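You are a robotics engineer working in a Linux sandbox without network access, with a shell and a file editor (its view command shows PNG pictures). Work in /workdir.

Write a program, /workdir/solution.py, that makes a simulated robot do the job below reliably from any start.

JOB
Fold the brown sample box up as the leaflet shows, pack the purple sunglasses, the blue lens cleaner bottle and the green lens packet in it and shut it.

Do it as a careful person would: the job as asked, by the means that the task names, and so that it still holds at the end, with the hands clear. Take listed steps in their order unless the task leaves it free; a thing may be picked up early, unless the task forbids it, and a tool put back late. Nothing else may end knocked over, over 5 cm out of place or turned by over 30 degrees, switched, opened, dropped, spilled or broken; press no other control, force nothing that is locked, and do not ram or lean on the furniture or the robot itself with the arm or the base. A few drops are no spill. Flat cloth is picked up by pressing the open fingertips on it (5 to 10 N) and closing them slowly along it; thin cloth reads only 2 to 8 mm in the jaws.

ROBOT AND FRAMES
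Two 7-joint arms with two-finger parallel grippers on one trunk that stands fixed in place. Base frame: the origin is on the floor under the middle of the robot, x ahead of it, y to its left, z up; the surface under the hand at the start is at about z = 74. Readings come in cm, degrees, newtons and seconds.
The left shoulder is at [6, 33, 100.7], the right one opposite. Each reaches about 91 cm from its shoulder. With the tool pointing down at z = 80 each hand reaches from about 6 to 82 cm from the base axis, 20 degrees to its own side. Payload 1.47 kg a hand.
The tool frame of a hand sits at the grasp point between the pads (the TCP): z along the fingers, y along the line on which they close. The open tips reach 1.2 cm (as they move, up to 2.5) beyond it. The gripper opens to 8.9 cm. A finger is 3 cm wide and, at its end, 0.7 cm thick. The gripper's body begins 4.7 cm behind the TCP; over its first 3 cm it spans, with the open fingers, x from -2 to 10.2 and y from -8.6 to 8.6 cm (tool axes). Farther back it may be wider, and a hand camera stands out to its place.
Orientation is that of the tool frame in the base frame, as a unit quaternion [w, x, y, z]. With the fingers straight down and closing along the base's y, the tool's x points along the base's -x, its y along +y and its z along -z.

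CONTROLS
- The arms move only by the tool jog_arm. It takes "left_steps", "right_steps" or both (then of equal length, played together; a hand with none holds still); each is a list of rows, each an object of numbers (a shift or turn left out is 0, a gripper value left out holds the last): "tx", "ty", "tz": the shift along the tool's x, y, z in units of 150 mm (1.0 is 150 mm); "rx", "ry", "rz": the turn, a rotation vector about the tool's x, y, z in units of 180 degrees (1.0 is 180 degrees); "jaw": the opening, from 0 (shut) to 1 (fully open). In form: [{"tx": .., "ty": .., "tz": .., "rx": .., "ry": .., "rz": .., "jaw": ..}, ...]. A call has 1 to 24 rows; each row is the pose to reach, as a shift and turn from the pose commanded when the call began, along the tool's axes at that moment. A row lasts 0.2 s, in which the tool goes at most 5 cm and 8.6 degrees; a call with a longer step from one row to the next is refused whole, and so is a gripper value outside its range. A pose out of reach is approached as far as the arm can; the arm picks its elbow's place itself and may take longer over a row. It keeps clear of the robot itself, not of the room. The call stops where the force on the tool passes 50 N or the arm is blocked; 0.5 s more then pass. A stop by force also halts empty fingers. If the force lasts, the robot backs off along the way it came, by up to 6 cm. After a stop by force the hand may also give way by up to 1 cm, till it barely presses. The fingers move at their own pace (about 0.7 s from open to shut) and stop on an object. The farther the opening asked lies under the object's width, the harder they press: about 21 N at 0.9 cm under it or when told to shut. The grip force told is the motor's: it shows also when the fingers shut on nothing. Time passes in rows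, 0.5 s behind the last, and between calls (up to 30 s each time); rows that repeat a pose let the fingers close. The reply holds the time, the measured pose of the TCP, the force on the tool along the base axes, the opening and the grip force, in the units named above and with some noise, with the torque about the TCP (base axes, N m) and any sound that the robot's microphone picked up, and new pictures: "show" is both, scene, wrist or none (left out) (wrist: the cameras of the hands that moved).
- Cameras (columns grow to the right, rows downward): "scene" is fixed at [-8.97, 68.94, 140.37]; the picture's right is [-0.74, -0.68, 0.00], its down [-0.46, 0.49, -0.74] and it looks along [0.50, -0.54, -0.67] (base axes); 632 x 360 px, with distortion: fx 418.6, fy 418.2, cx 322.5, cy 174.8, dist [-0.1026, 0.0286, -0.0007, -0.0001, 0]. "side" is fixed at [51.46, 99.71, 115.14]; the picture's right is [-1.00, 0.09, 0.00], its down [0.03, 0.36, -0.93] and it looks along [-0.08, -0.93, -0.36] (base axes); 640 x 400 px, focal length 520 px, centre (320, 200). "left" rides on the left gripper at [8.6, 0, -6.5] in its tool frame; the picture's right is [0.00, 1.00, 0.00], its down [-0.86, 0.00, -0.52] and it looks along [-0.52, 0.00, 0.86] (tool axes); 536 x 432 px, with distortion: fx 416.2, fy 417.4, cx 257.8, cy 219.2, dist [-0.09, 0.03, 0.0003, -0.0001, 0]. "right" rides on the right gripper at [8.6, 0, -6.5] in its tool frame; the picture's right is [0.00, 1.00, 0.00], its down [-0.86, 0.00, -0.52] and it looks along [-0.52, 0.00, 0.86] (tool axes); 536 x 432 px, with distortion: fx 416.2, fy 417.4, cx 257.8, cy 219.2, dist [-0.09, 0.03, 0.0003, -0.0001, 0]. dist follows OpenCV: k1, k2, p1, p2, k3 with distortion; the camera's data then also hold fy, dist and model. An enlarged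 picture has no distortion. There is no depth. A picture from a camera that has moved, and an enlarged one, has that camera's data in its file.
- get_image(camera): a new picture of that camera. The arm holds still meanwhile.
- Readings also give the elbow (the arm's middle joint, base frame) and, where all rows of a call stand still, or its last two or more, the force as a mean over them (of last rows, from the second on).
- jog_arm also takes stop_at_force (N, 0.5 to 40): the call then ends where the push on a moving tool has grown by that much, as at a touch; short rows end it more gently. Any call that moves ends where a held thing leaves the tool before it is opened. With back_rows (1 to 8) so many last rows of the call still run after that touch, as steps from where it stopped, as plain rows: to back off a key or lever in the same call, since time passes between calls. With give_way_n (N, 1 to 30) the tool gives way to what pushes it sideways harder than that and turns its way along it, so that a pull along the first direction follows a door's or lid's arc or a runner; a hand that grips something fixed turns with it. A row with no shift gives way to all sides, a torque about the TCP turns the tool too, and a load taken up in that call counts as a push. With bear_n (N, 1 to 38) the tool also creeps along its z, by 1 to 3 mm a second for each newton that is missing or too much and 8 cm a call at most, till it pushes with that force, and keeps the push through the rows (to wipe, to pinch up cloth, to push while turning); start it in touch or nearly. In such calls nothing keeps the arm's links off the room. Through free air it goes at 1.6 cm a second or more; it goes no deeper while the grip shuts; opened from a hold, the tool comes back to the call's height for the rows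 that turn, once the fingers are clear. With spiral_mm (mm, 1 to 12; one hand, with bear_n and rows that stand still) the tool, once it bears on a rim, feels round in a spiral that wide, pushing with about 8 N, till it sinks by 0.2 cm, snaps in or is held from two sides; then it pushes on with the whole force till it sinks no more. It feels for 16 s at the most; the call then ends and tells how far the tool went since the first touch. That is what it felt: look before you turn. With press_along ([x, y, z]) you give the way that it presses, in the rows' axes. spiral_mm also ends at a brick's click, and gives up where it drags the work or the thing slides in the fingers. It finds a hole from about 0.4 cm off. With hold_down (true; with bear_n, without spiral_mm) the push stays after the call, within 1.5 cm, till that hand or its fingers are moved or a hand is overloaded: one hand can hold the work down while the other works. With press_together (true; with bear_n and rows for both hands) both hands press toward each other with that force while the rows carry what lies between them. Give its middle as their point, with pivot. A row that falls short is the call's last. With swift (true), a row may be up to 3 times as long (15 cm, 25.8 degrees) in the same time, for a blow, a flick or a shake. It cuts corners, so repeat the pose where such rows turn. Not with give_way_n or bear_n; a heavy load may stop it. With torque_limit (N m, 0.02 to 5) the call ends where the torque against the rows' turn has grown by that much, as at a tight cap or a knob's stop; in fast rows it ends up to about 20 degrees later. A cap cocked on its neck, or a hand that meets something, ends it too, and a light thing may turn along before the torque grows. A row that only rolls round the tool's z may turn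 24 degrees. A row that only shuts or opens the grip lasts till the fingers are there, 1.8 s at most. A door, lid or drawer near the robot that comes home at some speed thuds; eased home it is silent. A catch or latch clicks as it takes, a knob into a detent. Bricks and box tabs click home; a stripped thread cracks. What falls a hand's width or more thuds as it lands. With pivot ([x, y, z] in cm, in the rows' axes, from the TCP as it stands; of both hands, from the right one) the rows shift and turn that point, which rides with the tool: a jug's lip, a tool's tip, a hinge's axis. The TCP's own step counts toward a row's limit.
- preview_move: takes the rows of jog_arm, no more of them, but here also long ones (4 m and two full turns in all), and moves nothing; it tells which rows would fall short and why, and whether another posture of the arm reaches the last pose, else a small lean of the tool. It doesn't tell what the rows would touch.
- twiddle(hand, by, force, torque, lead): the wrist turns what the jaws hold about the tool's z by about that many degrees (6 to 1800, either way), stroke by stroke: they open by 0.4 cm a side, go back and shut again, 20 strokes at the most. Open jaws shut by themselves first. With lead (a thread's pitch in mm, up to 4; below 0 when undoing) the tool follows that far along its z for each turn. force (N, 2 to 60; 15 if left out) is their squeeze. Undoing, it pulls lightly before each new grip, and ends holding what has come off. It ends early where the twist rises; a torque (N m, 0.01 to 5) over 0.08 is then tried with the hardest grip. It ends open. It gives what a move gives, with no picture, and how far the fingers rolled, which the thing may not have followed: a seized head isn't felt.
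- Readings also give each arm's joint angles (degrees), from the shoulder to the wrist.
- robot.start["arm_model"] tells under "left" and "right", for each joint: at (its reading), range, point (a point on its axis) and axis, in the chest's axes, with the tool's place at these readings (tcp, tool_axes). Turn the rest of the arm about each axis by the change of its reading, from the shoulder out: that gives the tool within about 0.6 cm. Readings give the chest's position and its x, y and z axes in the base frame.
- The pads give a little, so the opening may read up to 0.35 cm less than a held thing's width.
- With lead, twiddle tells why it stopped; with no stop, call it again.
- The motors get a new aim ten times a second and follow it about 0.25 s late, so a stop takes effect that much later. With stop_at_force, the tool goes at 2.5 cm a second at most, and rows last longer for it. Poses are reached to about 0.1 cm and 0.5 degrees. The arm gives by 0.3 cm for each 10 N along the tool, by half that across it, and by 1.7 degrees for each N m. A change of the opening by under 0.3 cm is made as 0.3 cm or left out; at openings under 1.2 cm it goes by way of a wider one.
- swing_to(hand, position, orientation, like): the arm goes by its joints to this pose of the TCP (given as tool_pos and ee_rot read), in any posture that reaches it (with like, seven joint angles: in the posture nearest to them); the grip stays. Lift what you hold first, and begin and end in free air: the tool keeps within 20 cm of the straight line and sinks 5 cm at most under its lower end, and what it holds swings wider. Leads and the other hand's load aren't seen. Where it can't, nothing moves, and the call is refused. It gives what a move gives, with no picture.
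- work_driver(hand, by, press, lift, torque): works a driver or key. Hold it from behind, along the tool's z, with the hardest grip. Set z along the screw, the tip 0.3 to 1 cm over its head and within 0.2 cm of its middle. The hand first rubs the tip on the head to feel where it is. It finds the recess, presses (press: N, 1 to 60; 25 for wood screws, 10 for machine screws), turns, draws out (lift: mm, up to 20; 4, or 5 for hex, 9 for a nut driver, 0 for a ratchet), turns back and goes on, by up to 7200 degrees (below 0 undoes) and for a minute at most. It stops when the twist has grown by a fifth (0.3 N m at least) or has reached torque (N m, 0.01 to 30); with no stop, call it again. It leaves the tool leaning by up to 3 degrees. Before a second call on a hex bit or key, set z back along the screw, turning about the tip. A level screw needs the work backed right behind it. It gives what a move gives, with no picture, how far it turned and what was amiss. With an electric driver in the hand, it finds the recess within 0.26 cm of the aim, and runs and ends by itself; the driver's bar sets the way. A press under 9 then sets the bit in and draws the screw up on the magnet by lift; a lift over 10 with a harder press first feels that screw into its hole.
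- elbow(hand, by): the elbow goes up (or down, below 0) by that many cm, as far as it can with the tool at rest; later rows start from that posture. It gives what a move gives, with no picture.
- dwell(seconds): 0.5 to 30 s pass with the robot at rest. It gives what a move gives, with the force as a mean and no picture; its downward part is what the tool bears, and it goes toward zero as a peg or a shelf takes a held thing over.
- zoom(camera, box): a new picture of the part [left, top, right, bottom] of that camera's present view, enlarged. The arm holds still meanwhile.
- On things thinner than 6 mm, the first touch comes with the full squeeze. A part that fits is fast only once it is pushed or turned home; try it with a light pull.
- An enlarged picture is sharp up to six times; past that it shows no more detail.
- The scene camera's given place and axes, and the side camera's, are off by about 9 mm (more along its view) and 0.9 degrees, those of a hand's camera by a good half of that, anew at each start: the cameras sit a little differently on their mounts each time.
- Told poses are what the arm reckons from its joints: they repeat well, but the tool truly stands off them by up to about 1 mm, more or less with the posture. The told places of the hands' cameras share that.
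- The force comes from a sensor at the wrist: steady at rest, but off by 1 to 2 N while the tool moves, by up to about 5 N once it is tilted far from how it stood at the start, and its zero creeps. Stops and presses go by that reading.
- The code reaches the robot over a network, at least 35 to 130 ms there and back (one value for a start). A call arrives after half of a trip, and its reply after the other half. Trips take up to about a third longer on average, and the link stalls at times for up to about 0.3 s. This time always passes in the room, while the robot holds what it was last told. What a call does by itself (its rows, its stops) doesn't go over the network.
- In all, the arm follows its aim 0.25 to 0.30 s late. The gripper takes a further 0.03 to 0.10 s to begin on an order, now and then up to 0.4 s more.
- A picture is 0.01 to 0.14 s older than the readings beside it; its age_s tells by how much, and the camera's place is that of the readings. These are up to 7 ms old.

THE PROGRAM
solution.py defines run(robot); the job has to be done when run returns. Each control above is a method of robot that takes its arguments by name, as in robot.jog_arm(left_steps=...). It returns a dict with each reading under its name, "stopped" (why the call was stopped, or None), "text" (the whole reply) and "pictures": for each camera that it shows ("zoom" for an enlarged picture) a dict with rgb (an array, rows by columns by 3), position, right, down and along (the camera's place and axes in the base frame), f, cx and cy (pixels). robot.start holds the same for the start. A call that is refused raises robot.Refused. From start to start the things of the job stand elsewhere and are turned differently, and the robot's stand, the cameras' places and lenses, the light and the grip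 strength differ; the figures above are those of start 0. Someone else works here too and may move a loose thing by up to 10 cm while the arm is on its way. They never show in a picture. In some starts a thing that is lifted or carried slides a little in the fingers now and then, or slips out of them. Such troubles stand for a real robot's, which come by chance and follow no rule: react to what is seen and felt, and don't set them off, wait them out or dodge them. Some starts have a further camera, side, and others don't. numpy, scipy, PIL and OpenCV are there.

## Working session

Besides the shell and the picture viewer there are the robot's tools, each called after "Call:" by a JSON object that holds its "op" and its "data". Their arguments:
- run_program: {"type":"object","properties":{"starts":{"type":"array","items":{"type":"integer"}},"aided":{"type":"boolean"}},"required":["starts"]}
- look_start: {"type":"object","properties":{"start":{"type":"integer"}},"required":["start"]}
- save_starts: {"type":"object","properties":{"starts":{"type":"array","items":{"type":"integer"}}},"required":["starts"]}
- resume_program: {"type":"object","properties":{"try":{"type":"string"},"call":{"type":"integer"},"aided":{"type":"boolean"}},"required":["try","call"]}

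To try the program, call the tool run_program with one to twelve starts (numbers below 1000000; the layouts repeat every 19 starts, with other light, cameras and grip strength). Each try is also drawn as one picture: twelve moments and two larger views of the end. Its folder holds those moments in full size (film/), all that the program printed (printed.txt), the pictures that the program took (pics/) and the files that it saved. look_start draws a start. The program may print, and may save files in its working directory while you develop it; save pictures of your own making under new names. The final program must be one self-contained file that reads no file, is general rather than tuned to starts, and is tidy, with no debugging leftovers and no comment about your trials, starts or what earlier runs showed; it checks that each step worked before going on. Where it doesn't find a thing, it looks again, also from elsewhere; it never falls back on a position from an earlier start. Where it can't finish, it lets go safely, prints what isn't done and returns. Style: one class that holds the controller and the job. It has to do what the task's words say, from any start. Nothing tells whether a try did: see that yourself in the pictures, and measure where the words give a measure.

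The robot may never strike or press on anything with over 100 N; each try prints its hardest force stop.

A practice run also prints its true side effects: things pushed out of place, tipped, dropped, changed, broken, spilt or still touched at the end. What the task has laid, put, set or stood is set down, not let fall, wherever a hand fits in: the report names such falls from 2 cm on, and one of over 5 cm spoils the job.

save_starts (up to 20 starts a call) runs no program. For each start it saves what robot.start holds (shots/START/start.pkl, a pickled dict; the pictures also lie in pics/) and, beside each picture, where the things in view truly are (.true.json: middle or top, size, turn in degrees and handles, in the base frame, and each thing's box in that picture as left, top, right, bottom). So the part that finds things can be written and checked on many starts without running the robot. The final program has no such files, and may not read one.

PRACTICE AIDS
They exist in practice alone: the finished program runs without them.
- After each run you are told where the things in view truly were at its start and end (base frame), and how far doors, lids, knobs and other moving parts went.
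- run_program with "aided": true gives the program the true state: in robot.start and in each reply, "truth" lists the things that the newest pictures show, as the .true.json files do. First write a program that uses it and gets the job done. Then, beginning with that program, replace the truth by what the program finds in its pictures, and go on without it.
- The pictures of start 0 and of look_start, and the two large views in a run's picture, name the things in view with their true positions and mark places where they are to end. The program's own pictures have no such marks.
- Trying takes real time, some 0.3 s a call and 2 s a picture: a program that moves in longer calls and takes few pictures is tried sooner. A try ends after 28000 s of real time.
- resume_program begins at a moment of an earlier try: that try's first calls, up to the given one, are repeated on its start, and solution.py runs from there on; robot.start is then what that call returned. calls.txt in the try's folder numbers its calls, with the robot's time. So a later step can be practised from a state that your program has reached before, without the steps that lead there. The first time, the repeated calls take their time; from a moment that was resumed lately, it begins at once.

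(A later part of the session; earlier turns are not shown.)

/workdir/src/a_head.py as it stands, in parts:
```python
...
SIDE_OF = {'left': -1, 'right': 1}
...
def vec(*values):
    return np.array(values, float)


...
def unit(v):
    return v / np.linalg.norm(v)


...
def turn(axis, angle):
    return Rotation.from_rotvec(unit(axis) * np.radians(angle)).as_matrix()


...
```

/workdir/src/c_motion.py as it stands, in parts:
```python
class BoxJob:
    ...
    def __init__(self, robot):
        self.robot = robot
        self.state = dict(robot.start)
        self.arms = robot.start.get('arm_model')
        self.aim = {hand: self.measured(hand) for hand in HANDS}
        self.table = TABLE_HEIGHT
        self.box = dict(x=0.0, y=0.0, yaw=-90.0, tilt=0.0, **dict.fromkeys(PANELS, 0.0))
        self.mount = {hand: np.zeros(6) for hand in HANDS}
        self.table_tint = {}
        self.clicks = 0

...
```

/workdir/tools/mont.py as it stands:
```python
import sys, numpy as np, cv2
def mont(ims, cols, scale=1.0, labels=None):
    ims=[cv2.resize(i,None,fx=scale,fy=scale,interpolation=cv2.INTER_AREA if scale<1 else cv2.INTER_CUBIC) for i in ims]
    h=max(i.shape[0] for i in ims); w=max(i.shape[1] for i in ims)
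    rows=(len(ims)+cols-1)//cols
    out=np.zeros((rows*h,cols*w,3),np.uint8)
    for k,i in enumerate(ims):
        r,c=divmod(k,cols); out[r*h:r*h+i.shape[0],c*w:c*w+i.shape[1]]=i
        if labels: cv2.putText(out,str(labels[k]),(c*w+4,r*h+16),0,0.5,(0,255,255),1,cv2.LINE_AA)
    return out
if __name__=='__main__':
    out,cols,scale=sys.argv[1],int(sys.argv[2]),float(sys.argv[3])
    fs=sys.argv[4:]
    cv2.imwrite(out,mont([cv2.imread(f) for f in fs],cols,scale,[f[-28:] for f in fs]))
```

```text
truly, at the start (base frame, cm): brown sample box middle [41.4, 15.5, 74.1], turned -92.0 degrees; purple sunglasses middle [33.6, -15.5, 76.3], turned 104.0 degrees; brown sample box inside top [41.6, 15.5, 74.3], turned -92.0 degrees; blue lens cleaner bottle middle [42.9, -17.9, 75.6], turned 108.0 degrees; green lens packet middle [40.9, -9.7, 75.4], turned 99.0 degrees; goods tray middle [38.4, -14.4, 74.5], turned 104.0 degrees; brown sample box left side middle [41.7, 26.9, 74.1], turned to 0.0 degrees (shut 90.0, open 0.0); brown sample box back wall middle [51.1, 15.3, 74.1], turned to -0.0 degrees (shut 90.0, open 0.0); brown sample box front wall middle [31.7, 15.8, 74.1], turned to -0.0 degrees (shut 90.0, open 0.0); brown sample box left back ear middle [51.3, 26.6, 74.1], turned to 0.0 degrees (shut 90.0, open 0.0); brown sample box left front ear middle [31.8, 27.2, 74.1], turned to -0.0 degrees (shut 90.0, open 0.0); brown sample box wall top middle [29.1, 15.9, 74.1], turned to -0.0 degrees (shut 90.0, open 0.0); brown sample box right side middle [41.1, 4.1, 74.1], turned to 0.0 degrees (shut 90.0, open 0.0); brown sample box inner wall middle [26.6, 16.0, 74.1], turned to 0.0 degrees (shut 90.0, open 0.0); brown sample box right back ear middle [50.7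, 3.9, 74.1], turned to 0.0 degrees (shut 90.0, open 0.0); brown sample box right front ear middle [31.1, 4.4, 74.1], turned to -0.0 degrees (shut 90.0, open 0.0)
truly, at the end (base frame, cm): brown sample box middle [41.4, 15.5, 74.1], turned -92.0 degrees; purple sunglasses middle [33.6, -15.5, 76.3], turned 104.0 degrees; brown sample box inside top [41.6, 15.5, 74.3], turned -92.0 degrees; blue lens cleaner bottle middle [42.9, -17.9, 75.6], turned 108.0 degrees; green lens packet middle [40.9, -9.7, 75.4], turned 99.0 degrees; purple sunglasses inner arm middle [32.7, -16.1, 75.2], turned to -0.0 degrees (shut 0.0, open 86.0); goods tray middle [38.4, -14.4, 74.5], turned 104.0 degrees; purple sunglasses outer arm middle [32.6, -15.4, 74.8], turned to 0.6 degrees (shut 0.0, open 86.0)
truly, parts that move: brown sample box left side turns from 90 (shut) to 0 (open) degrees: 0 at the start, 0 to 0 on the way, 0 at the end; brown sample box back wall turns from 90 (shut) to 0 (open) degrees: -0 at the start, -0 to -0 on the way, -0 at the end; brown sample box front wall turns from 90 (shut) to 0 (open) degrees: -0 at the start, -0 to -0 on the way, -0 at the end; brown sample box left back ear turns from 90 (shut) to 0 (open) degrees: 0 at the start, 0 to 0 on the way, 0 at the end; brown sample box left front ear turns from 90 (shut) to 0 (open) degrees: -0 at the start, -0 to -0 on the way, -0 at the end; brown sample box wall top turns from 90 (shut) to 0 (open) degrees: -0 at the start, -0 to -0 on the way, -0 at the end; brown sample box right side turns from 90 (shut) to 0 (open) degrees: 0 at the start, 0 to 0 on the way, 0 at the end; brown sample box inner wall turns from 90 (shut) to 0 (open) degrees: 0 at the start, 0 to 0 on the way, 0 at the end

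start 8: the program ran to its end; ended at 11 s after 5 calls; force stops 0; side effects: none; picture: runs/038_start8/film.png
truly, at the start (base frame, cm): brown sample box middle [45.9, 25.2, 74.1], turned -138.0 degrees; purple sunglasses middle [40.4, -11.2, 76.3], turned 80.0 degrees; brown sample box inside top [46.0, 25.1, 74.3], turned -138.0 degrees; blue lens cleaner bottle middle [47.8, -17.3, 75.6], turned 83.0 degrees; green lens packet middle [49.4, -8.9, 75.4], turned 74.0 degrees; purple sunglasses inner arm middle [39.3, -11.3, 75.2], turned to -0.0 degrees (shut 0.0, open 86.0); purple sunglasses outer arm middle [39.5, -10.7, 74.8], turned to 0.6 degrees (shut 0.0, open 86.0); goods tray middle [45.2, -12.2, 74.5], turned 79.0 degrees; brown sample box right side middle [37.4, 17.6, 74.1], turned to 0.0 degrees (shut 90.0, open 0.0); brown sample box right back ear middle [43.9, 10.4, 74.1], turned to 0.0 degrees (shut 90.0, open 0.0); brown sample box back wall middle [52.4, 18.0, 74.1], turned to -0.0 degrees (shut 90.0, open 0.0); brown sample box right front ear middle [30.8, 24.9, 74.1], turned to -0.0 degrees (shut 90.0, open 0.0); brown sample box front wall middle [39.4, 32.4, 74.1], turned to -0.0 degrees (shut 90.0, open 0.0); brown sample box wall top middle [37.7, 34.3, 74.1], turned to -0.0 degrees (shut 90.0, open 0.0); brown sample box right lid wing middle [51.0, 4.1, 74.1], turned to 0.0 degrees (shut 90.0, open 0.0); brown sample box lid middle [58.5, 11.2, 74.1], turned to 0.0 degrees (shut 90.0, open 0.0)
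truly, at the end (base frame, cm): brown sample box middle [45.9, 25.2, 74.1], turned -138.0 degrees; purple sunglasses middle [40.4, -11.2, 76.3], turned 80.0 degrees; brown sample box inside top [46.0, 25.1, 74.3], turned -138.0 degrees; blue lens cleaner bottle middle [47.8, -17.3, 75.6], turned 83.0 degrees; green lens packet middle [49.4, -8.9, 75.4], turned 74.0 degrees; purple sunglasses inner arm middle [39.3, -11.3, 75.2], turned to -0.0 degrees (shut 0.0, open 86.0); goods tray middle [45.2, -12.2, 74.5], turned 79.0 degrees; brown sample box left front ear middle [47.7, 40.2, 74.1], turned to -0.0 degrees (shut 90.0, open 0.0); purple sunglasses outer arm middle [39.5, -10.7, 74.8], turned to 0.6 degrees (shut 0.0, open 86.0)
truly, parts that move: purple sunglasses inner arm turns from 0 (shut) to 86 (open) degrees: -0 at the start, -0 to -0 on the way, -0 at the end; purple sunglasses outer arm turns from 0 (shut) to 86 (open) degrees: 0.6 at the start, 0.6 to 0.6 on the way, 0.6 at the end; brown sample box right side turns from 90 (shut) to 0 (open) degrees: 0 at the start, 0 to 0 on the way, 0 at the end; brown sample box right back ear turns from 90 (shut) to 0 (open) degrees: 0 at the start, 0 to 0 on the way, 0 at the end; brown sample box back wall turns from 90 (shut) to 0 (open) degrees: -0 at the start, -0 to -0 on the way, -0 at the end; brown sample box right front ear turns from 90 (shut) to 0 (open) degrees: -0 at the start, -0 to -0 on the way, -0 at the end; brown sample box front wall turns from 90 (shut) to 0 (open) degrees: -0 at the start, -0 to -0 on the way, -0 at the end; brown sample box wall top turns from 90 (shut) to 0 (open) degrees: -0 at the start, -0 to -0 on the way, -0 at the end

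start 9: the program ran to its end; ended at 11 s after 5 calls; force stops 0; side effects: none; picture: runs/038_start9/film.png
truly, at the start (base frame, cm): brown sample box middle [47.9, 21.2, 74.1], turned 1.0 degrees; purple sunglasses middle [53.9, -16.8, 76.3], turned 54.0 degrees; brown sample box inside top [47.9, 21.4, 74.3], turned 1.0 degrees; blue lens cleaner bottle middle [58.0, -25.4, 75.6], turned 58.0 degrees; green lens packet middle [63.1, -18.6, 75.4], turned 49.0 degrees; goods tray middle [57.9, -19.7, 74.5], turned 54.0 degrees; purple sunglasses inner arm middle [52.9, -16.5, 75.2], turned to -0.0 degrees (shut 0.0, open 86.0); purple sunglasses outer arm middle [53.3, -16.0, 74.8], turned to 0.6 degrees (shut 0.0, open 86.0); brown sample box left side middle [36.5, 21.0, 74.1], turned to 0.0 degrees (shut 90.0, open 0.0); brown sample box left back ear middle [36.4, 30.6, 74.1], turned to 0.0 degrees (shut 90.0, open 0.0); brown sample box left front ear middle [36.7, 11.1, 74.1], turned to -0.0 degrees (shut 90.0, open 0.0); brown sample box back wall middle [47.7, 30.9, 74.1], turned to -0.0 degrees (shut 90.0, open 0.0); brown sample box front wall middle [48.1, 11.5, 74.1], turned to -0.0 degrees (shut 90.0, open 0.0); brown sample box wall top middle [48.2, 8.9, 74.1], turned to -0.0 degrees (shut 90.0, open 0.0); brown sample box inner wall middle [48.2, 6.4, 74.1], turned to 0.0 degrees (shut 90.0, open 0.0); brown sample box right side middle [59.3, 21.4, 74.1], turned to 0.0 degrees (shut 90.0, open 0.0)
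truly, at the end (base frame, cm): brown sample box middle [47.9, 21.2, 74.1], turned 1.0 degrees; purple sunglasses middle [53.9, -16.8, 76.3], turned 54.0 degrees; brown sample box inside top [47.9, 21.4, 74.3], turned 1.0 degrees; blue lens cleaner bottle middle [58.0, -25.4, 75.6], turned 58.0 degrees; green lens packet middle [63.1, -18.6, 75.4], turned 49.0 degrees; brown sample box lid flap middle [47.4, 48.7, 74.1], turned to 0.0 degrees (shut 90.0, open 0.0); purple sunglasses inner arm middle [52.9, -16.5, 75.2], turned to -0.0 degrees (shut 0.0, open 86.0); purple sunglasses outer arm middle [53.3, -16.0, 74.8], turned to 0.6 degrees (shut 0.0, open 86.0); brown sample box lid middle [47.6, 40.0, 74.1], turned to 0.0 degrees (shut 90.0, open 0.0); goods tray middle [57.9, -19.7, 74.5], turned 54.0 degrees; brown sample box left lid wing middle [37.2, 40.1, 74.1], turned to 0.0 degrees (shut 90.0, open 0.0)
truly, parts that move: purple sunglasses inner arm turns from 0 (shut) to 86 (open) degrees: -0 at the start, -0 to -0 on the way, -0 at the end; purple sunglasses outer arm turns from 0 (shut) to 86 (open) degrees: 0.6 at the start, 0.6 to 0.6 on the way, 0.6 at the end; brown sample box left side turns from 90 (shut) to 0 (open) degrees: 0 at the start, 0 to 0 on the way, 0 at the end; brown sample box left back ear turns from 90 (shut) to 0 (open) degrees: 0 at the start, 0 to 0 on the way, 0 at the end; brown sample box left front ear turns from 90 (shut) to 0 (open) degrees: -0 at the start, -0 to -0 on the way, -0 at the end; brown sample box back wall turns from 90 (shut) to 0 (open) degrees: -0 at the start, -0 to -0 on the way, -0 at the end; brown sample box front wall turns from 90 (shut) to 0 (open) degrees: -0 at the start, -0 to -0 on the way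, -0 at the end; brown sample box wall top turns from 90 (shut) to 0 (open) degrees: -0 at the start, -0 to -0 on the way, -0 at the end

start 10: the program ran to its end; ended at 11 s after 5 calls; force stops 0; side effects: none; picture: runs/038_start10/film.png
truly, at the start (base frame, cm): brown sample box middle [48.6, 23.7, 74.1], turned -117.0 degrees; purple sunglasses middle [49.3, -4.8, 76.3], turned 43.0 degrees; brown sample box inside top [48.8, 23.7, 74.3], turned -117.0 degrees; blue lens cleaner bottle middle [51.6, -14.1, 75.6], turned 46.0 degrees; green lens packet middle [57.9, -8.4, 75.4], turned 37.0 degrees; purple sunglasses inner arm middle [48.4, -4.2, 75.2], turned to -0.0 degrees (shut 0.0, open 86.0); purple sunglasses outer arm middle [48.9, -3.8, 74.8], turned to 0.6 degrees (shut 0.0, open 86.0); goods tray middle [52.6, -8.5, 74.5], turned 42.0 degrees; brown sample box right side middle [43.5, 13.6, 74.1], turned to 0.0 degrees (shut 90.0, open 0.0); brown sample box right front ear middle [34.6, 18.1, 74.1], turned to -0.0 degrees (shut 90.0, open 0.0); brown sample box front wall middle [40.0, 28.1, 74.1], turned to -0.0 degrees (shut 90.0, open 0.0); brown sample box wall top middle [37.7, 29.3, 74.1], turned to -0.0 degrees (shut 90.0, open 0.0); brown sample box inner wall middle [35.4, 30.4, 74.1], turned to 0.0 degrees (shut 90.0, open 0.0); brown sample box right back ear middle [52.0, 9.2, 74.1], turned to 0.0 degrees (shut 90.0, open 0.0); brown sample box back wall middle [57.3, 19.3, 74.1], turned to -0.0 degrees (shut 90.0, open 0.0); brown sample box left side middle [53.8, 33.9, 74.1], turned to 0.0 degrees (shut 90.0, open 0.0)
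truly, at the end (base frame, cm): brown sample box middle [48.6, 23.7, 74.1], turned -117.0 degrees; purple sunglasses middle [49.3, -4.8, 76.3], turned 43.0 degrees; brown sample box inside top [48.8, 23.7, 74.3], turned -117.0 degrees; blue lens cleaner bottle middle [51.6, -14.1, 75.6], turned 46.0 degrees; green lens packet middle [57.9, -8.4, 75.4], turned 37.0 degrees; brown sample box left front ear middle [45.0, 38.4, 74.1], turned to -0.0 degrees (shut 90.0, open 0.0)
truly, parts that move: purple sunglasses inner arm turns from 0 (shut) to 86 (open) degrees: -0 at the start, -0 to -0 on the way, -0 at the end; purple sunglasses outer arm turns from 0 (shut) to 86 (open) degrees: 0.6 at the start, 0.6 to 0.6 on the way, 0.6 at the end; brown sample box right side turns from 90 (shut) to 0 (open) degrees: 0 at the start, 0 to 0 on the way, 0 at the end; brown sample box right front ear turns from 90 (shut) to 0 (open) degrees: -0 at the start, -0 to -0 on the way, -0 at the end; brown sample box front wall turns from 90 (shut) to 0 (open) degrees: -0 at the start, -0 to -0 on the way, -0 at the end; brown sample box wall top turns from 90 (shut) to 0 (open) degrees: -0 at the start, -0 to -0 on the way, -0 at the end; brown sample box inner wall turns from 90 (shut) to 0 (open) degrees: 0 at the start, 0 to 0 on the way, 0 at the end; brown sample box right back ear turns from 90 (shut) to 0 (open) degrees: 0 at the start, 0 to 0 on the way, 0 at the end

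start 11: the program ran to its end; ended at 11 s after 5 calls; force stops 0; side effects: none; picture: runs/038_start11/film.png
truly, at the start (base frame, cm): brown sample box middle [41.4, 30.5, 74.1], turned -15.0 degrees; purple sunglasses middle [53.4, -9.0, 76.3], turned -17.0 degrees; brown sample box inside top [41.4, 30.6, 74.3], turned -15.0 degrees; blue lens cleaner bottle middle [46.6, -15.7, 75.6], turned -13.0 degrees; green lens packet middle [54.7, -18.2, 75.4], turned -22.0 degrees; goods tray middle [51.9, -13.7, 74.5], turned -17.0 degrees; purple sunglasses inner arm middle [53.4, -7.9, 75.2], turned to -0.0 degrees (shut 0.0, open 86.0); purple sunglasses outer arm middle [54.0, -8.2, 74.8], turned to 0.6 degrees (shut 0.0, open 86.0); brown sample box front wall middle [38.8, 21.1, 74.1], turned to -0.0 degrees (shut 90.0, open 0.0); brown sample box wall top middle [38.2, 18.6, 74.1], turned to -0.0 degrees (shut 90.0, open 0.0); brown sample box inner wall middle [37.5, 16.2, 74.1], turned to 0.0 degrees (shut 90.0, open 0.0); brown sample box right front ear middle [49.8, 17.9, 74.1], turned to -0.0 degrees (shut 90.0, open 0.0); brown sample box right side middle [52.4, 27.4, 74.1], turned to 0.0 degrees (shut 90.0, open 0.0); brown sample box left front ear middle [27.8, 23.9, 74.1], turned to -0.0 degrees (shut 90.0, open 0.0); brown sample box left side middle [30.4, 33.5, 74.1], turned to 0.0 degrees (shut 90.0, open 0.0); brown sample box back wall middle [44.0, 39.8, 74.1], turned to -0.0 degrees (shut 90.0, open 0.0)
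truly, at the end (base frame, cm): brown sample box middle [41.4, 30.5, 74.1], turned -15.0 degrees; purple sunglasses middle [53.4, -9.0, 76.3], turned -17.0 degrees; brown sample box inside top [41.4, 30.6, 74.3], turned -15.0 degrees; blue lens cleaner bottle middle [46.6, -15.7, 75.6], turned -13.0 degrees; green lens packet middle [54.7, -18.2, 75.4], turned -22.0 degrees; brown sample box lid middle [46.4, 48.6, 74.1], turned to 0.0 degrees (shut 90.0, open 0.0); brown sample box lid flap middle [48.7, 57.0, 74.1], turned to 0.0 degrees (shut 90.0, open 0.0); brown sample box left lid wing middle [36.4, 51.7, 74.1], turned to 0.0 degrees (shut 90.0, open 0.0); brown sample box back wall middle [44.0, 39.8, 74.1], turned to -0.0 degrees (shut 90.0, open 0.0); goods tray middle [51.9, -13.7, 74.5], turned -17.0 degrees; brown sample box right lid wing middle [56.5, 46.1, 74.1], turned to 0.0 degrees (shut 90.0, open 0.0); brown sample box left back ear middle [33.0, 42.8, 74.1], turned to 0.0 degrees (shut 90.0, open 0.0); purple sunglasses inner arm middle [53.4, -7.9, 75.2], turned to -0.0 degrees (shut 0.0, open 86.0)
truly, parts that move: purple sunglasses inner arm turns from 0 (shut) to 86 (open) degrees: -0 at the start, -0 to -0 on the way, -0 at the end; purple sunglasses outer arm turns from 0 (shut) to 86 (open) degrees: 0.6 at the start, 0.6 to 0.6 on the way, 0.6 at the end; brown sample box front wall turns from 90 (shut) to 0 (open) degrees: -0 at the start, -0 to -0 on the way, -0 at the end; brown sample box wall top turns from 90 (shut) to 0 (open) degrees: -0 at the start, -0 to -0 on the way, -0 at the end; brown sample box inner wall turns from 90 (shut) to 0 (open) degrees: 0 at the start, 0 to 0 on the way, 0 at the end; brown sample box right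 front ear turns from 90 (shut) to 0 (open) degrees: -0 at the start, -0 to -0 on the way, -0 at the end; brown sample box right side turns from 90 (shut) to 0 (open) degrees: 0 at the start, 0 to 0 on the way, 0 at the end; brown sample box left front ear turns from 90 (shut) to 0 (open) degrees: -0 at the start, -0 to -0 on the way, -0 at the end
```

```bash
cd /workdir && cat > tools/pics.py <<'E'
"""pics.py RUNGLOB cols scale [regex on 'camera:tag'] [slice]"""
import sys,pickle,cv2,glob,re
sys.path.insert(0,'/workdir/tools')
from mont import mont
ims=[];ls=[]
for run in sorted(glob.glob(f'/workdir/runs/{sys.argv[1]}'),key=lambda s:int(s.split('start')[-1])):
    o=pickle.load(open(run+'/out.pkl','rb'))
    for i,p in enumerate(o['pics']):
        l=f"{run.split('start')[-1]}#{i} {p['camera']}:{p['tag']}"
        if re.search(sys.argv[4] if len(sys.argv)>4 else '.',l): ims.append(p['rgb'][:,:,::-1].copy()); ls.append(l)
if len(sys.argv)>5: s=eval('slice('+sys.argv[5]+')'); ims=ims[s]; ls=ls[s]
cv2.imwrite('/workdir/tmp/v.png',mont(ims,int(sys.argv[2]),float(sys.argv[3]),ls)); print(len(ims))
E
python3 tools/pics.py '038*' 6 0.55 'left|right'
```

```text
24
```

View /workdir/tmp/v.png

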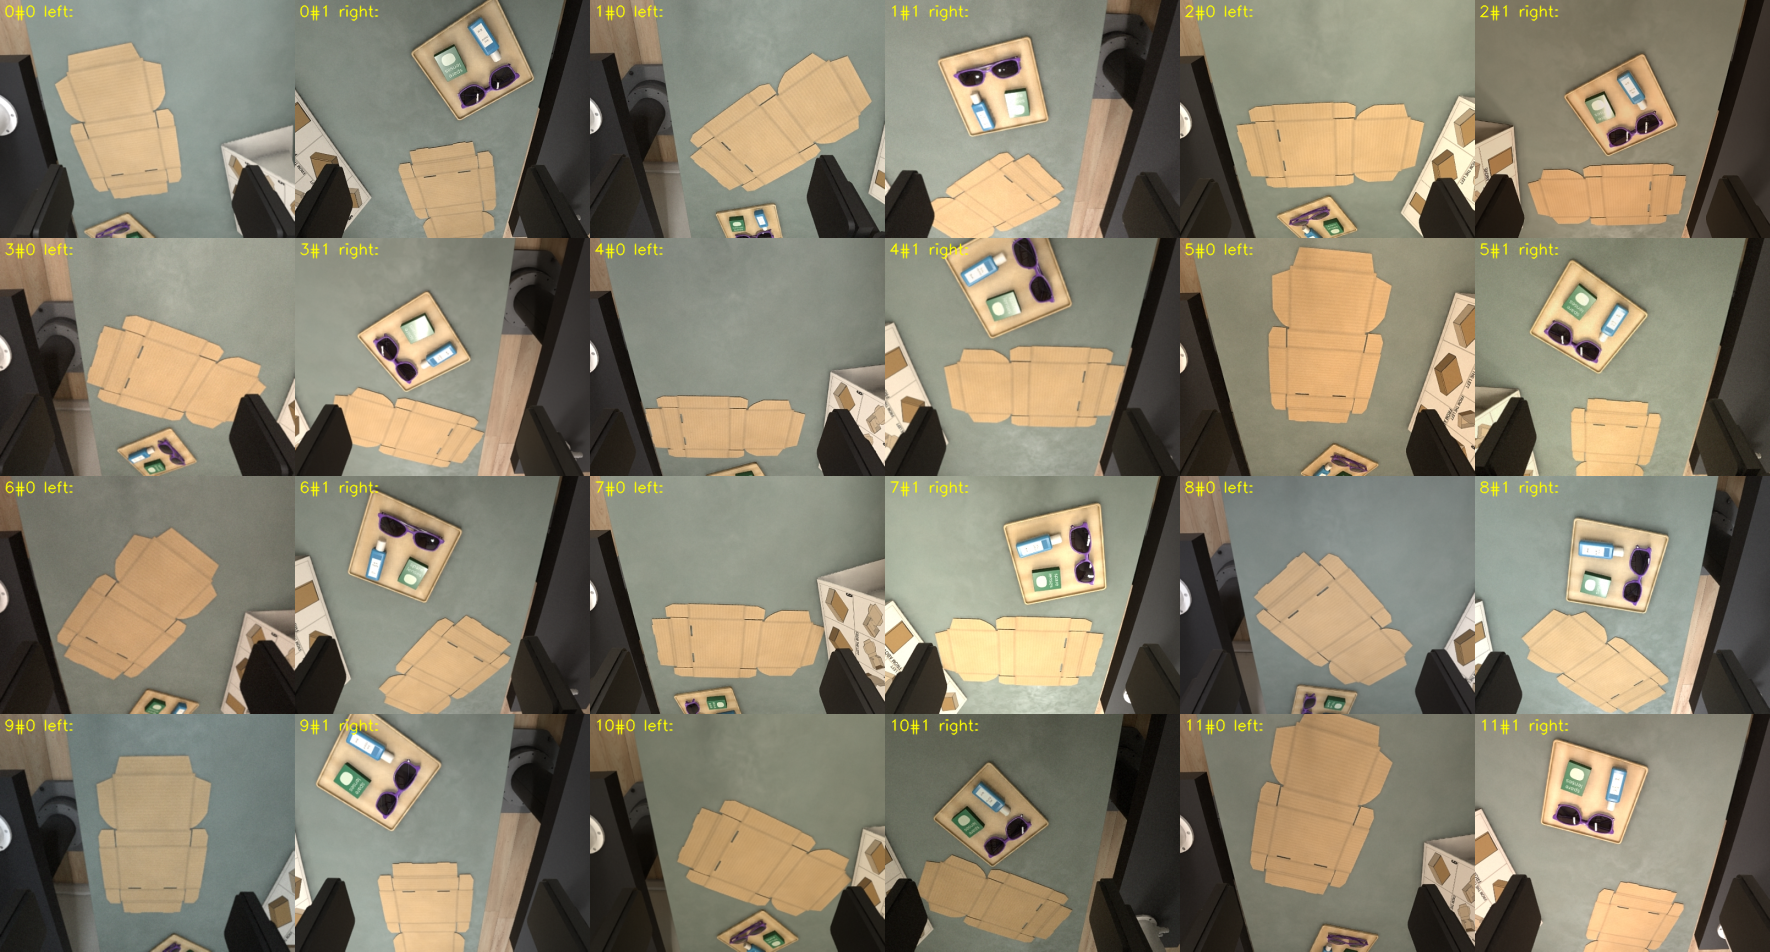

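```bash
cd /workdir && cat > src/b_model.py <<'E'

def mirrored(*points):
    return list(points) + [(-x, y) for x, y in points[::-1]]


def blank():
    """The flat blank: {panel: (parent, a point of its crease, direction away from it, outline)}."""
    panels = {
        'floor': (None, (0, 0), (0, 1), mirrored((9.12, -7.4), (9.12, 7.4))),
        'front': ('floor', (0, -7.4), (0, -1), mirrored((9.12, -7.4), (9.12, -11.93))),
        'rim': ('front', (0, -11.93), (0, -1), mirrored((8.8, -11.93), (8.8, -12.63))),
        'inner': ('rim', (0, -12.63), (0, -1), mirrored((8.8, -12.63), (8.55, -17.1))),
        'back': ('floor', (0, 7.4), (0, 1), mirrored((8.9, 7.4), (8.9, 11.92))),
        'lid': ('back', (0, 11.92), (0, 1), mirrored((8.7, 11.92), (8.7, 25.69))),
        'flap': ('lid', (0, 25.69), (0, 1), mirrored((8.2, 25.69), (7.05, 29.35)))}
    side = [(9.12, -7.1), (13.65, -7.1), (13.65, 7.1), (9.12, 7.1)]
    ear = [(9.42, 7.1), (13.47, 7.1), (13.47, 11.7), (12.32, 13.0), (9.42, 13.0)]
    wing = [(8.7, 12.4), (10.0, 12.9), (11.3, 14.5), (12.3, 16.4), (12.3, 23.7), (8.7, 25.0)]
    for hand, sx in SIDE_OF.items():
        panels[f'{hand} side'] = ('floor', (9.12 * sx, 0), (sx, 0), [(x * sx, y) for x, y in side])
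        panels[f'{hand} wing'] = ('lid', (8.7 * sx, 0), (sx, 0), [(x * sx, y) for x, y in wing])
        for end, sy in (('front', -1), ('back', 1)):
            panels[f'{hand} {end} ear'] = (f'{hand} side', (0, 7.1 * sy), (0, sy), [(x * sx, y * sy) for x, y in ear])
    return panels


PANELS = blank()
CARD = 0.3
CARD_TINT = vec(0.45, 0.23)


def along_outline(outline, spacing=0.5):
    """Points along a panel's edges, clear of its corners, and the edges' directions there."""
    points, directions = [], []
    for start, end in zip(outline, outline[1:] + outline[:1]):
        start, edge = vec(*start, 0), vec(*end, 0) - vec(*start, 0)
        length = np.linalg.norm(edge)
        for distance in np.arange(0.4, length - 0.35, spacing):
            points.append(start + edge * distance / length)
            directions.append(edge / length)
    return np.array(points), np.array(directions)


EDGES = {name: along_outline(panel[3]) for name, panel in PANELS.items()}


def fold(box):
    """For each panel the rotation and shift that take it from the flat blank into the room."""
    placed = {}
    for name, (parent, point, outward, _) in PANELS.items():
        if parent is None:
            placed[name] = turn(Z, box['yaw']), vec(box['x'], box['y'], box['z'])
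        else:
            rotation, shift = placed[parent]
            crease, bend = vec(*point, CARD / 2), turn(np.cross(vec(*outward, 0), Z), box[name])
            placed[name] = rotation @ bend, shift + rotation @ (crease - bend @ crease)
    return placed


def corners(box):
    """For each panel the corners of both of its faces in the room."""
    return {name: np.array([(x, y, z) for z in (0, CARD) for x, y in PANELS[name][3]]) @ rotation.T + shift
            for name, (rotation, shift) in fold(box).items()}


def draw(shape, polygons):
    """A mask of the convex hulls of these sets of pixel positions."""
    mask = np.zeros(shape, np.uint8)
    for polygon in polygons:
        hull = cv2.convexHull(np.round(np.clip(polygon, -4000, 4000) * 16).astype(np.int32))
        cv2.fillConvexPoly(mask, hull, 1, shift=4)
    return mask


def sample(image, pixels):
    """The image at a two-dimensional array of pixel positions; zero outside of it."""
    pixels = np.clip(pixels, -9, 9999).astype(np.float32)
    return cv2.remap(image, pixels[..., 0], pixels[..., 1], cv2.INTER_LINEAR)


def tint(rgb):
    """Red over blue and red over green, as logarithms, which shade and exposure leave alone."""
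    red, green, blue = np.moveaxis(np.log(cv2.GaussianBlur(rgb, (0, 0), 1.0) + 2), -1, 0)
    return np.stack([red - blue, red - green], -1)

E
sed -i "s/self.box = dict(x=0.0, y=0.0, yaw=-90.0, tilt=0.0, \*\*dict.fromkeys(PANELS, 0.0))/self.box = dict(x=0.0, y=0.0, z=TABLE_HEIGHT, yaw=-90.0, **dict.fromkeys(PANELS, 0.0))/; /self.table = TABLE_HEIGHT/d" src/c_motion.py
cat > tmp/c1.py <<'E'
import pickle,glob,numpy as np,cv2,sys
exec(open('/workdir/src/a_head.py').read()+open('/workdir/src/b_model.py').read())
sys.path.insert(0,'/workdir/tools'); from mont import mont
ims=[]
for run in sorted(glob.glob('/workdir/runs/038*'),key=lambda s:int(s.split('start')[-1])):
    o=pickle.load(open(run+'/out.pkl','rb'))
    for p in o['pics'][:2]:
        rgb=p['rgb'].astype(np.float32); t=tint(rgb); m=rgb.mean(2)>50
        H,ea,eg=np.histogram2d(t[m][:,0],t[m][:,1],bins=(160,100),range=((-0.6,1.0),(-0.4,0.6))); H=cv2.GaussianBlur(H,(0,0),1.2); i,j=np.unravel_index(H.argmax(),H.shape)
        t0=vec(ea[i],eg[j])+0.005; d=t-t0; s=d@CARD_TINT/(CARD_TINT@CARD_TINT); q=d@unit(vec(-CARD_TINT[1],CARD_TINT[0]))
        tb=(abs(s)<0.2)&(abs(q)<0.03); cd=(s>0.6)&(abs(q)<0.15)&m
        print(run[-2:],p['camera'],t0.round(2),'table s,q sd',s[tb].std().round(3),q[tb].std().round(3),'val',np.percentile(rgb.mean(2)[tb],[2,50,98]).round(),'card',np.percentile(s[cd],[10,50,90]).round(2),np.percentile(q[cd],[10,50,90]).round(2))
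        ims.append(np.stack([np.clip(128+q*1200,0,255),np.clip(60+s*150,0,255),tb*255*m],-1).astype(np.uint8))
cv2.imwrite('/workdir/tmp/v.png',mont(ims[:18],6,0.5))
E
python3 tmp/c1.py
```

```text
t0 left [-0.02 -0.08] table s,q sd 0.025 0.004 val [118. 146. 158.] card [0.84 0.99 1.02] [0.   0.   0.02]
t0 right [ 0.03 -0.06] table s,q sd 0.029 0.005 val [ 95. 129. 147.] card [0.73 0.95 1.  ] [-0.    0.01  0.02]
t1 left [ 0.03 -0.06] table s,q sd 0.028 0.005 val [117. 140. 157.] card [0.77 0.98 1.02] [-0.    0.    0.03]
t1 right [ 0.07 -0.03] table s,q sd 0.03 0.005 val [122. 152. 175.] card [0.66 0.84 0.96] [-0.01  0.    0.05]
t2 left [ 0.12 -0.02] table s,q sd 0.036 0.005 val [126. 148. 239.] card [0.82 1.   1.03] [-0.01 -0.01  0.  ]
t2 right [0.24 0.05] table s,q sd 0.036 0.006 val [ 99. 120. 199.] card [0.69 0.95 1.  ] [-0.01  0.    0.01]
t3 left [ 0.08 -0.02] table s,q sd 0.026 0.005 val [122. 149. 168.] card [0.77 0.99 1.03] [-0.01 -0.    0.03]
t3 right [ 0.09 -0.02] table s,q sd 0.03 0.004 val [114. 144. 172.] card [0.65 0.84 0.98] [-0.    0.    0.05]
t4 left [ 0.05 -0.04] table s,q sd 0.026 0.004 val [113. 137. 148.] card [0.82 1.02 1.06] [-0.01 -0.    0.02]
t4 right [ 0.09 -0.03] table s,q sd 0.03 0.005 val [109. 143. 172.] card [0.71 0.98 1.03] [-0.01  0.    0.01]
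t5 left [0.21 0.02] table s,q sd 0.025 0.005 val [112. 131. 145.] card [0.86 1.   1.04] [-0.    0.    0.01]
t5 right [ 0.14 -0.03] table s,q sd 0.03 0.006 val [114. 144. 168.] card [0.66 0.88 0.99] [-0.    0.01  0.02]
t6 left [0.11 0.  ] table s,q sd 0.027 0.006 val [102. 118. 130.] card [0.89 1.   1.04] [-0.01 -0.    0.01]
t6 right [ 0.06 -0.04] table s,q sd 0.028 0.004 val [104. 133. 151.] card [0.74 0.96 1.01] [-0.    0.    0.01]
t7 left [ 0.07 -0.04] table s,q sd 0.028 0.005 val [104. 144. 153.] card [0.78 1.01 1.05] [-0.    0.    0.02]
t7 right [ 0.08 -0.04] table s,q sd 0.033 0.006 val [123. 169. 211.] card [0.66 0.76 0.91] [-0.05 -0.03  0.01]
t8 left [-0.02 -0.06] table s,q sd 0.024 0.004 val [111. 131. 146.] card [0.79 0.98 1.01] [-0.01 -0.    0.04]
t8 right [-0.02 -0.08] table s,q sd 0.027 0.005 val [123. 156. 179.] card [0.69 0.95 1.01] [0.   0.01 0.05]
t9 left [-0.07 -0.11] table s,q sd 0.033 0.006 val [ 82. 121. 135.] card [0.79 0.99 1.03] [-0.    0.    0.03]
t9 right [ 0.02 -0.06] table s,q sd 0.029 0.004 val [112. 142. 167.] card [0.68 0.83 0.99] [0.   0.01 0.04]
10 left [ 0.14 -0.03] table s,q sd 0.026 0.004 val [103. 119. 132.] card [0.82 1.01 1.05] [-0.    0.    0.02]
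10 right [ 0.12 -0.04] table s,q sd 0.037 0.007 val [ 77.  98. 115.] card [0.69 0.98 1.03] [-0.    0.01  0.03]
11 left [0.14 0.  ] table s,q sd 0.028 0.004 val [ 99. 116. 125.] card [0.82 0.98 1.02] [-0.    0.    0.01]
11 right [0.12 0.02] table s,q sd 0.034 0.005 val [123. 156. 238.] card [0.66 0.88 0.99] [-0.02  0.    0.01]
```

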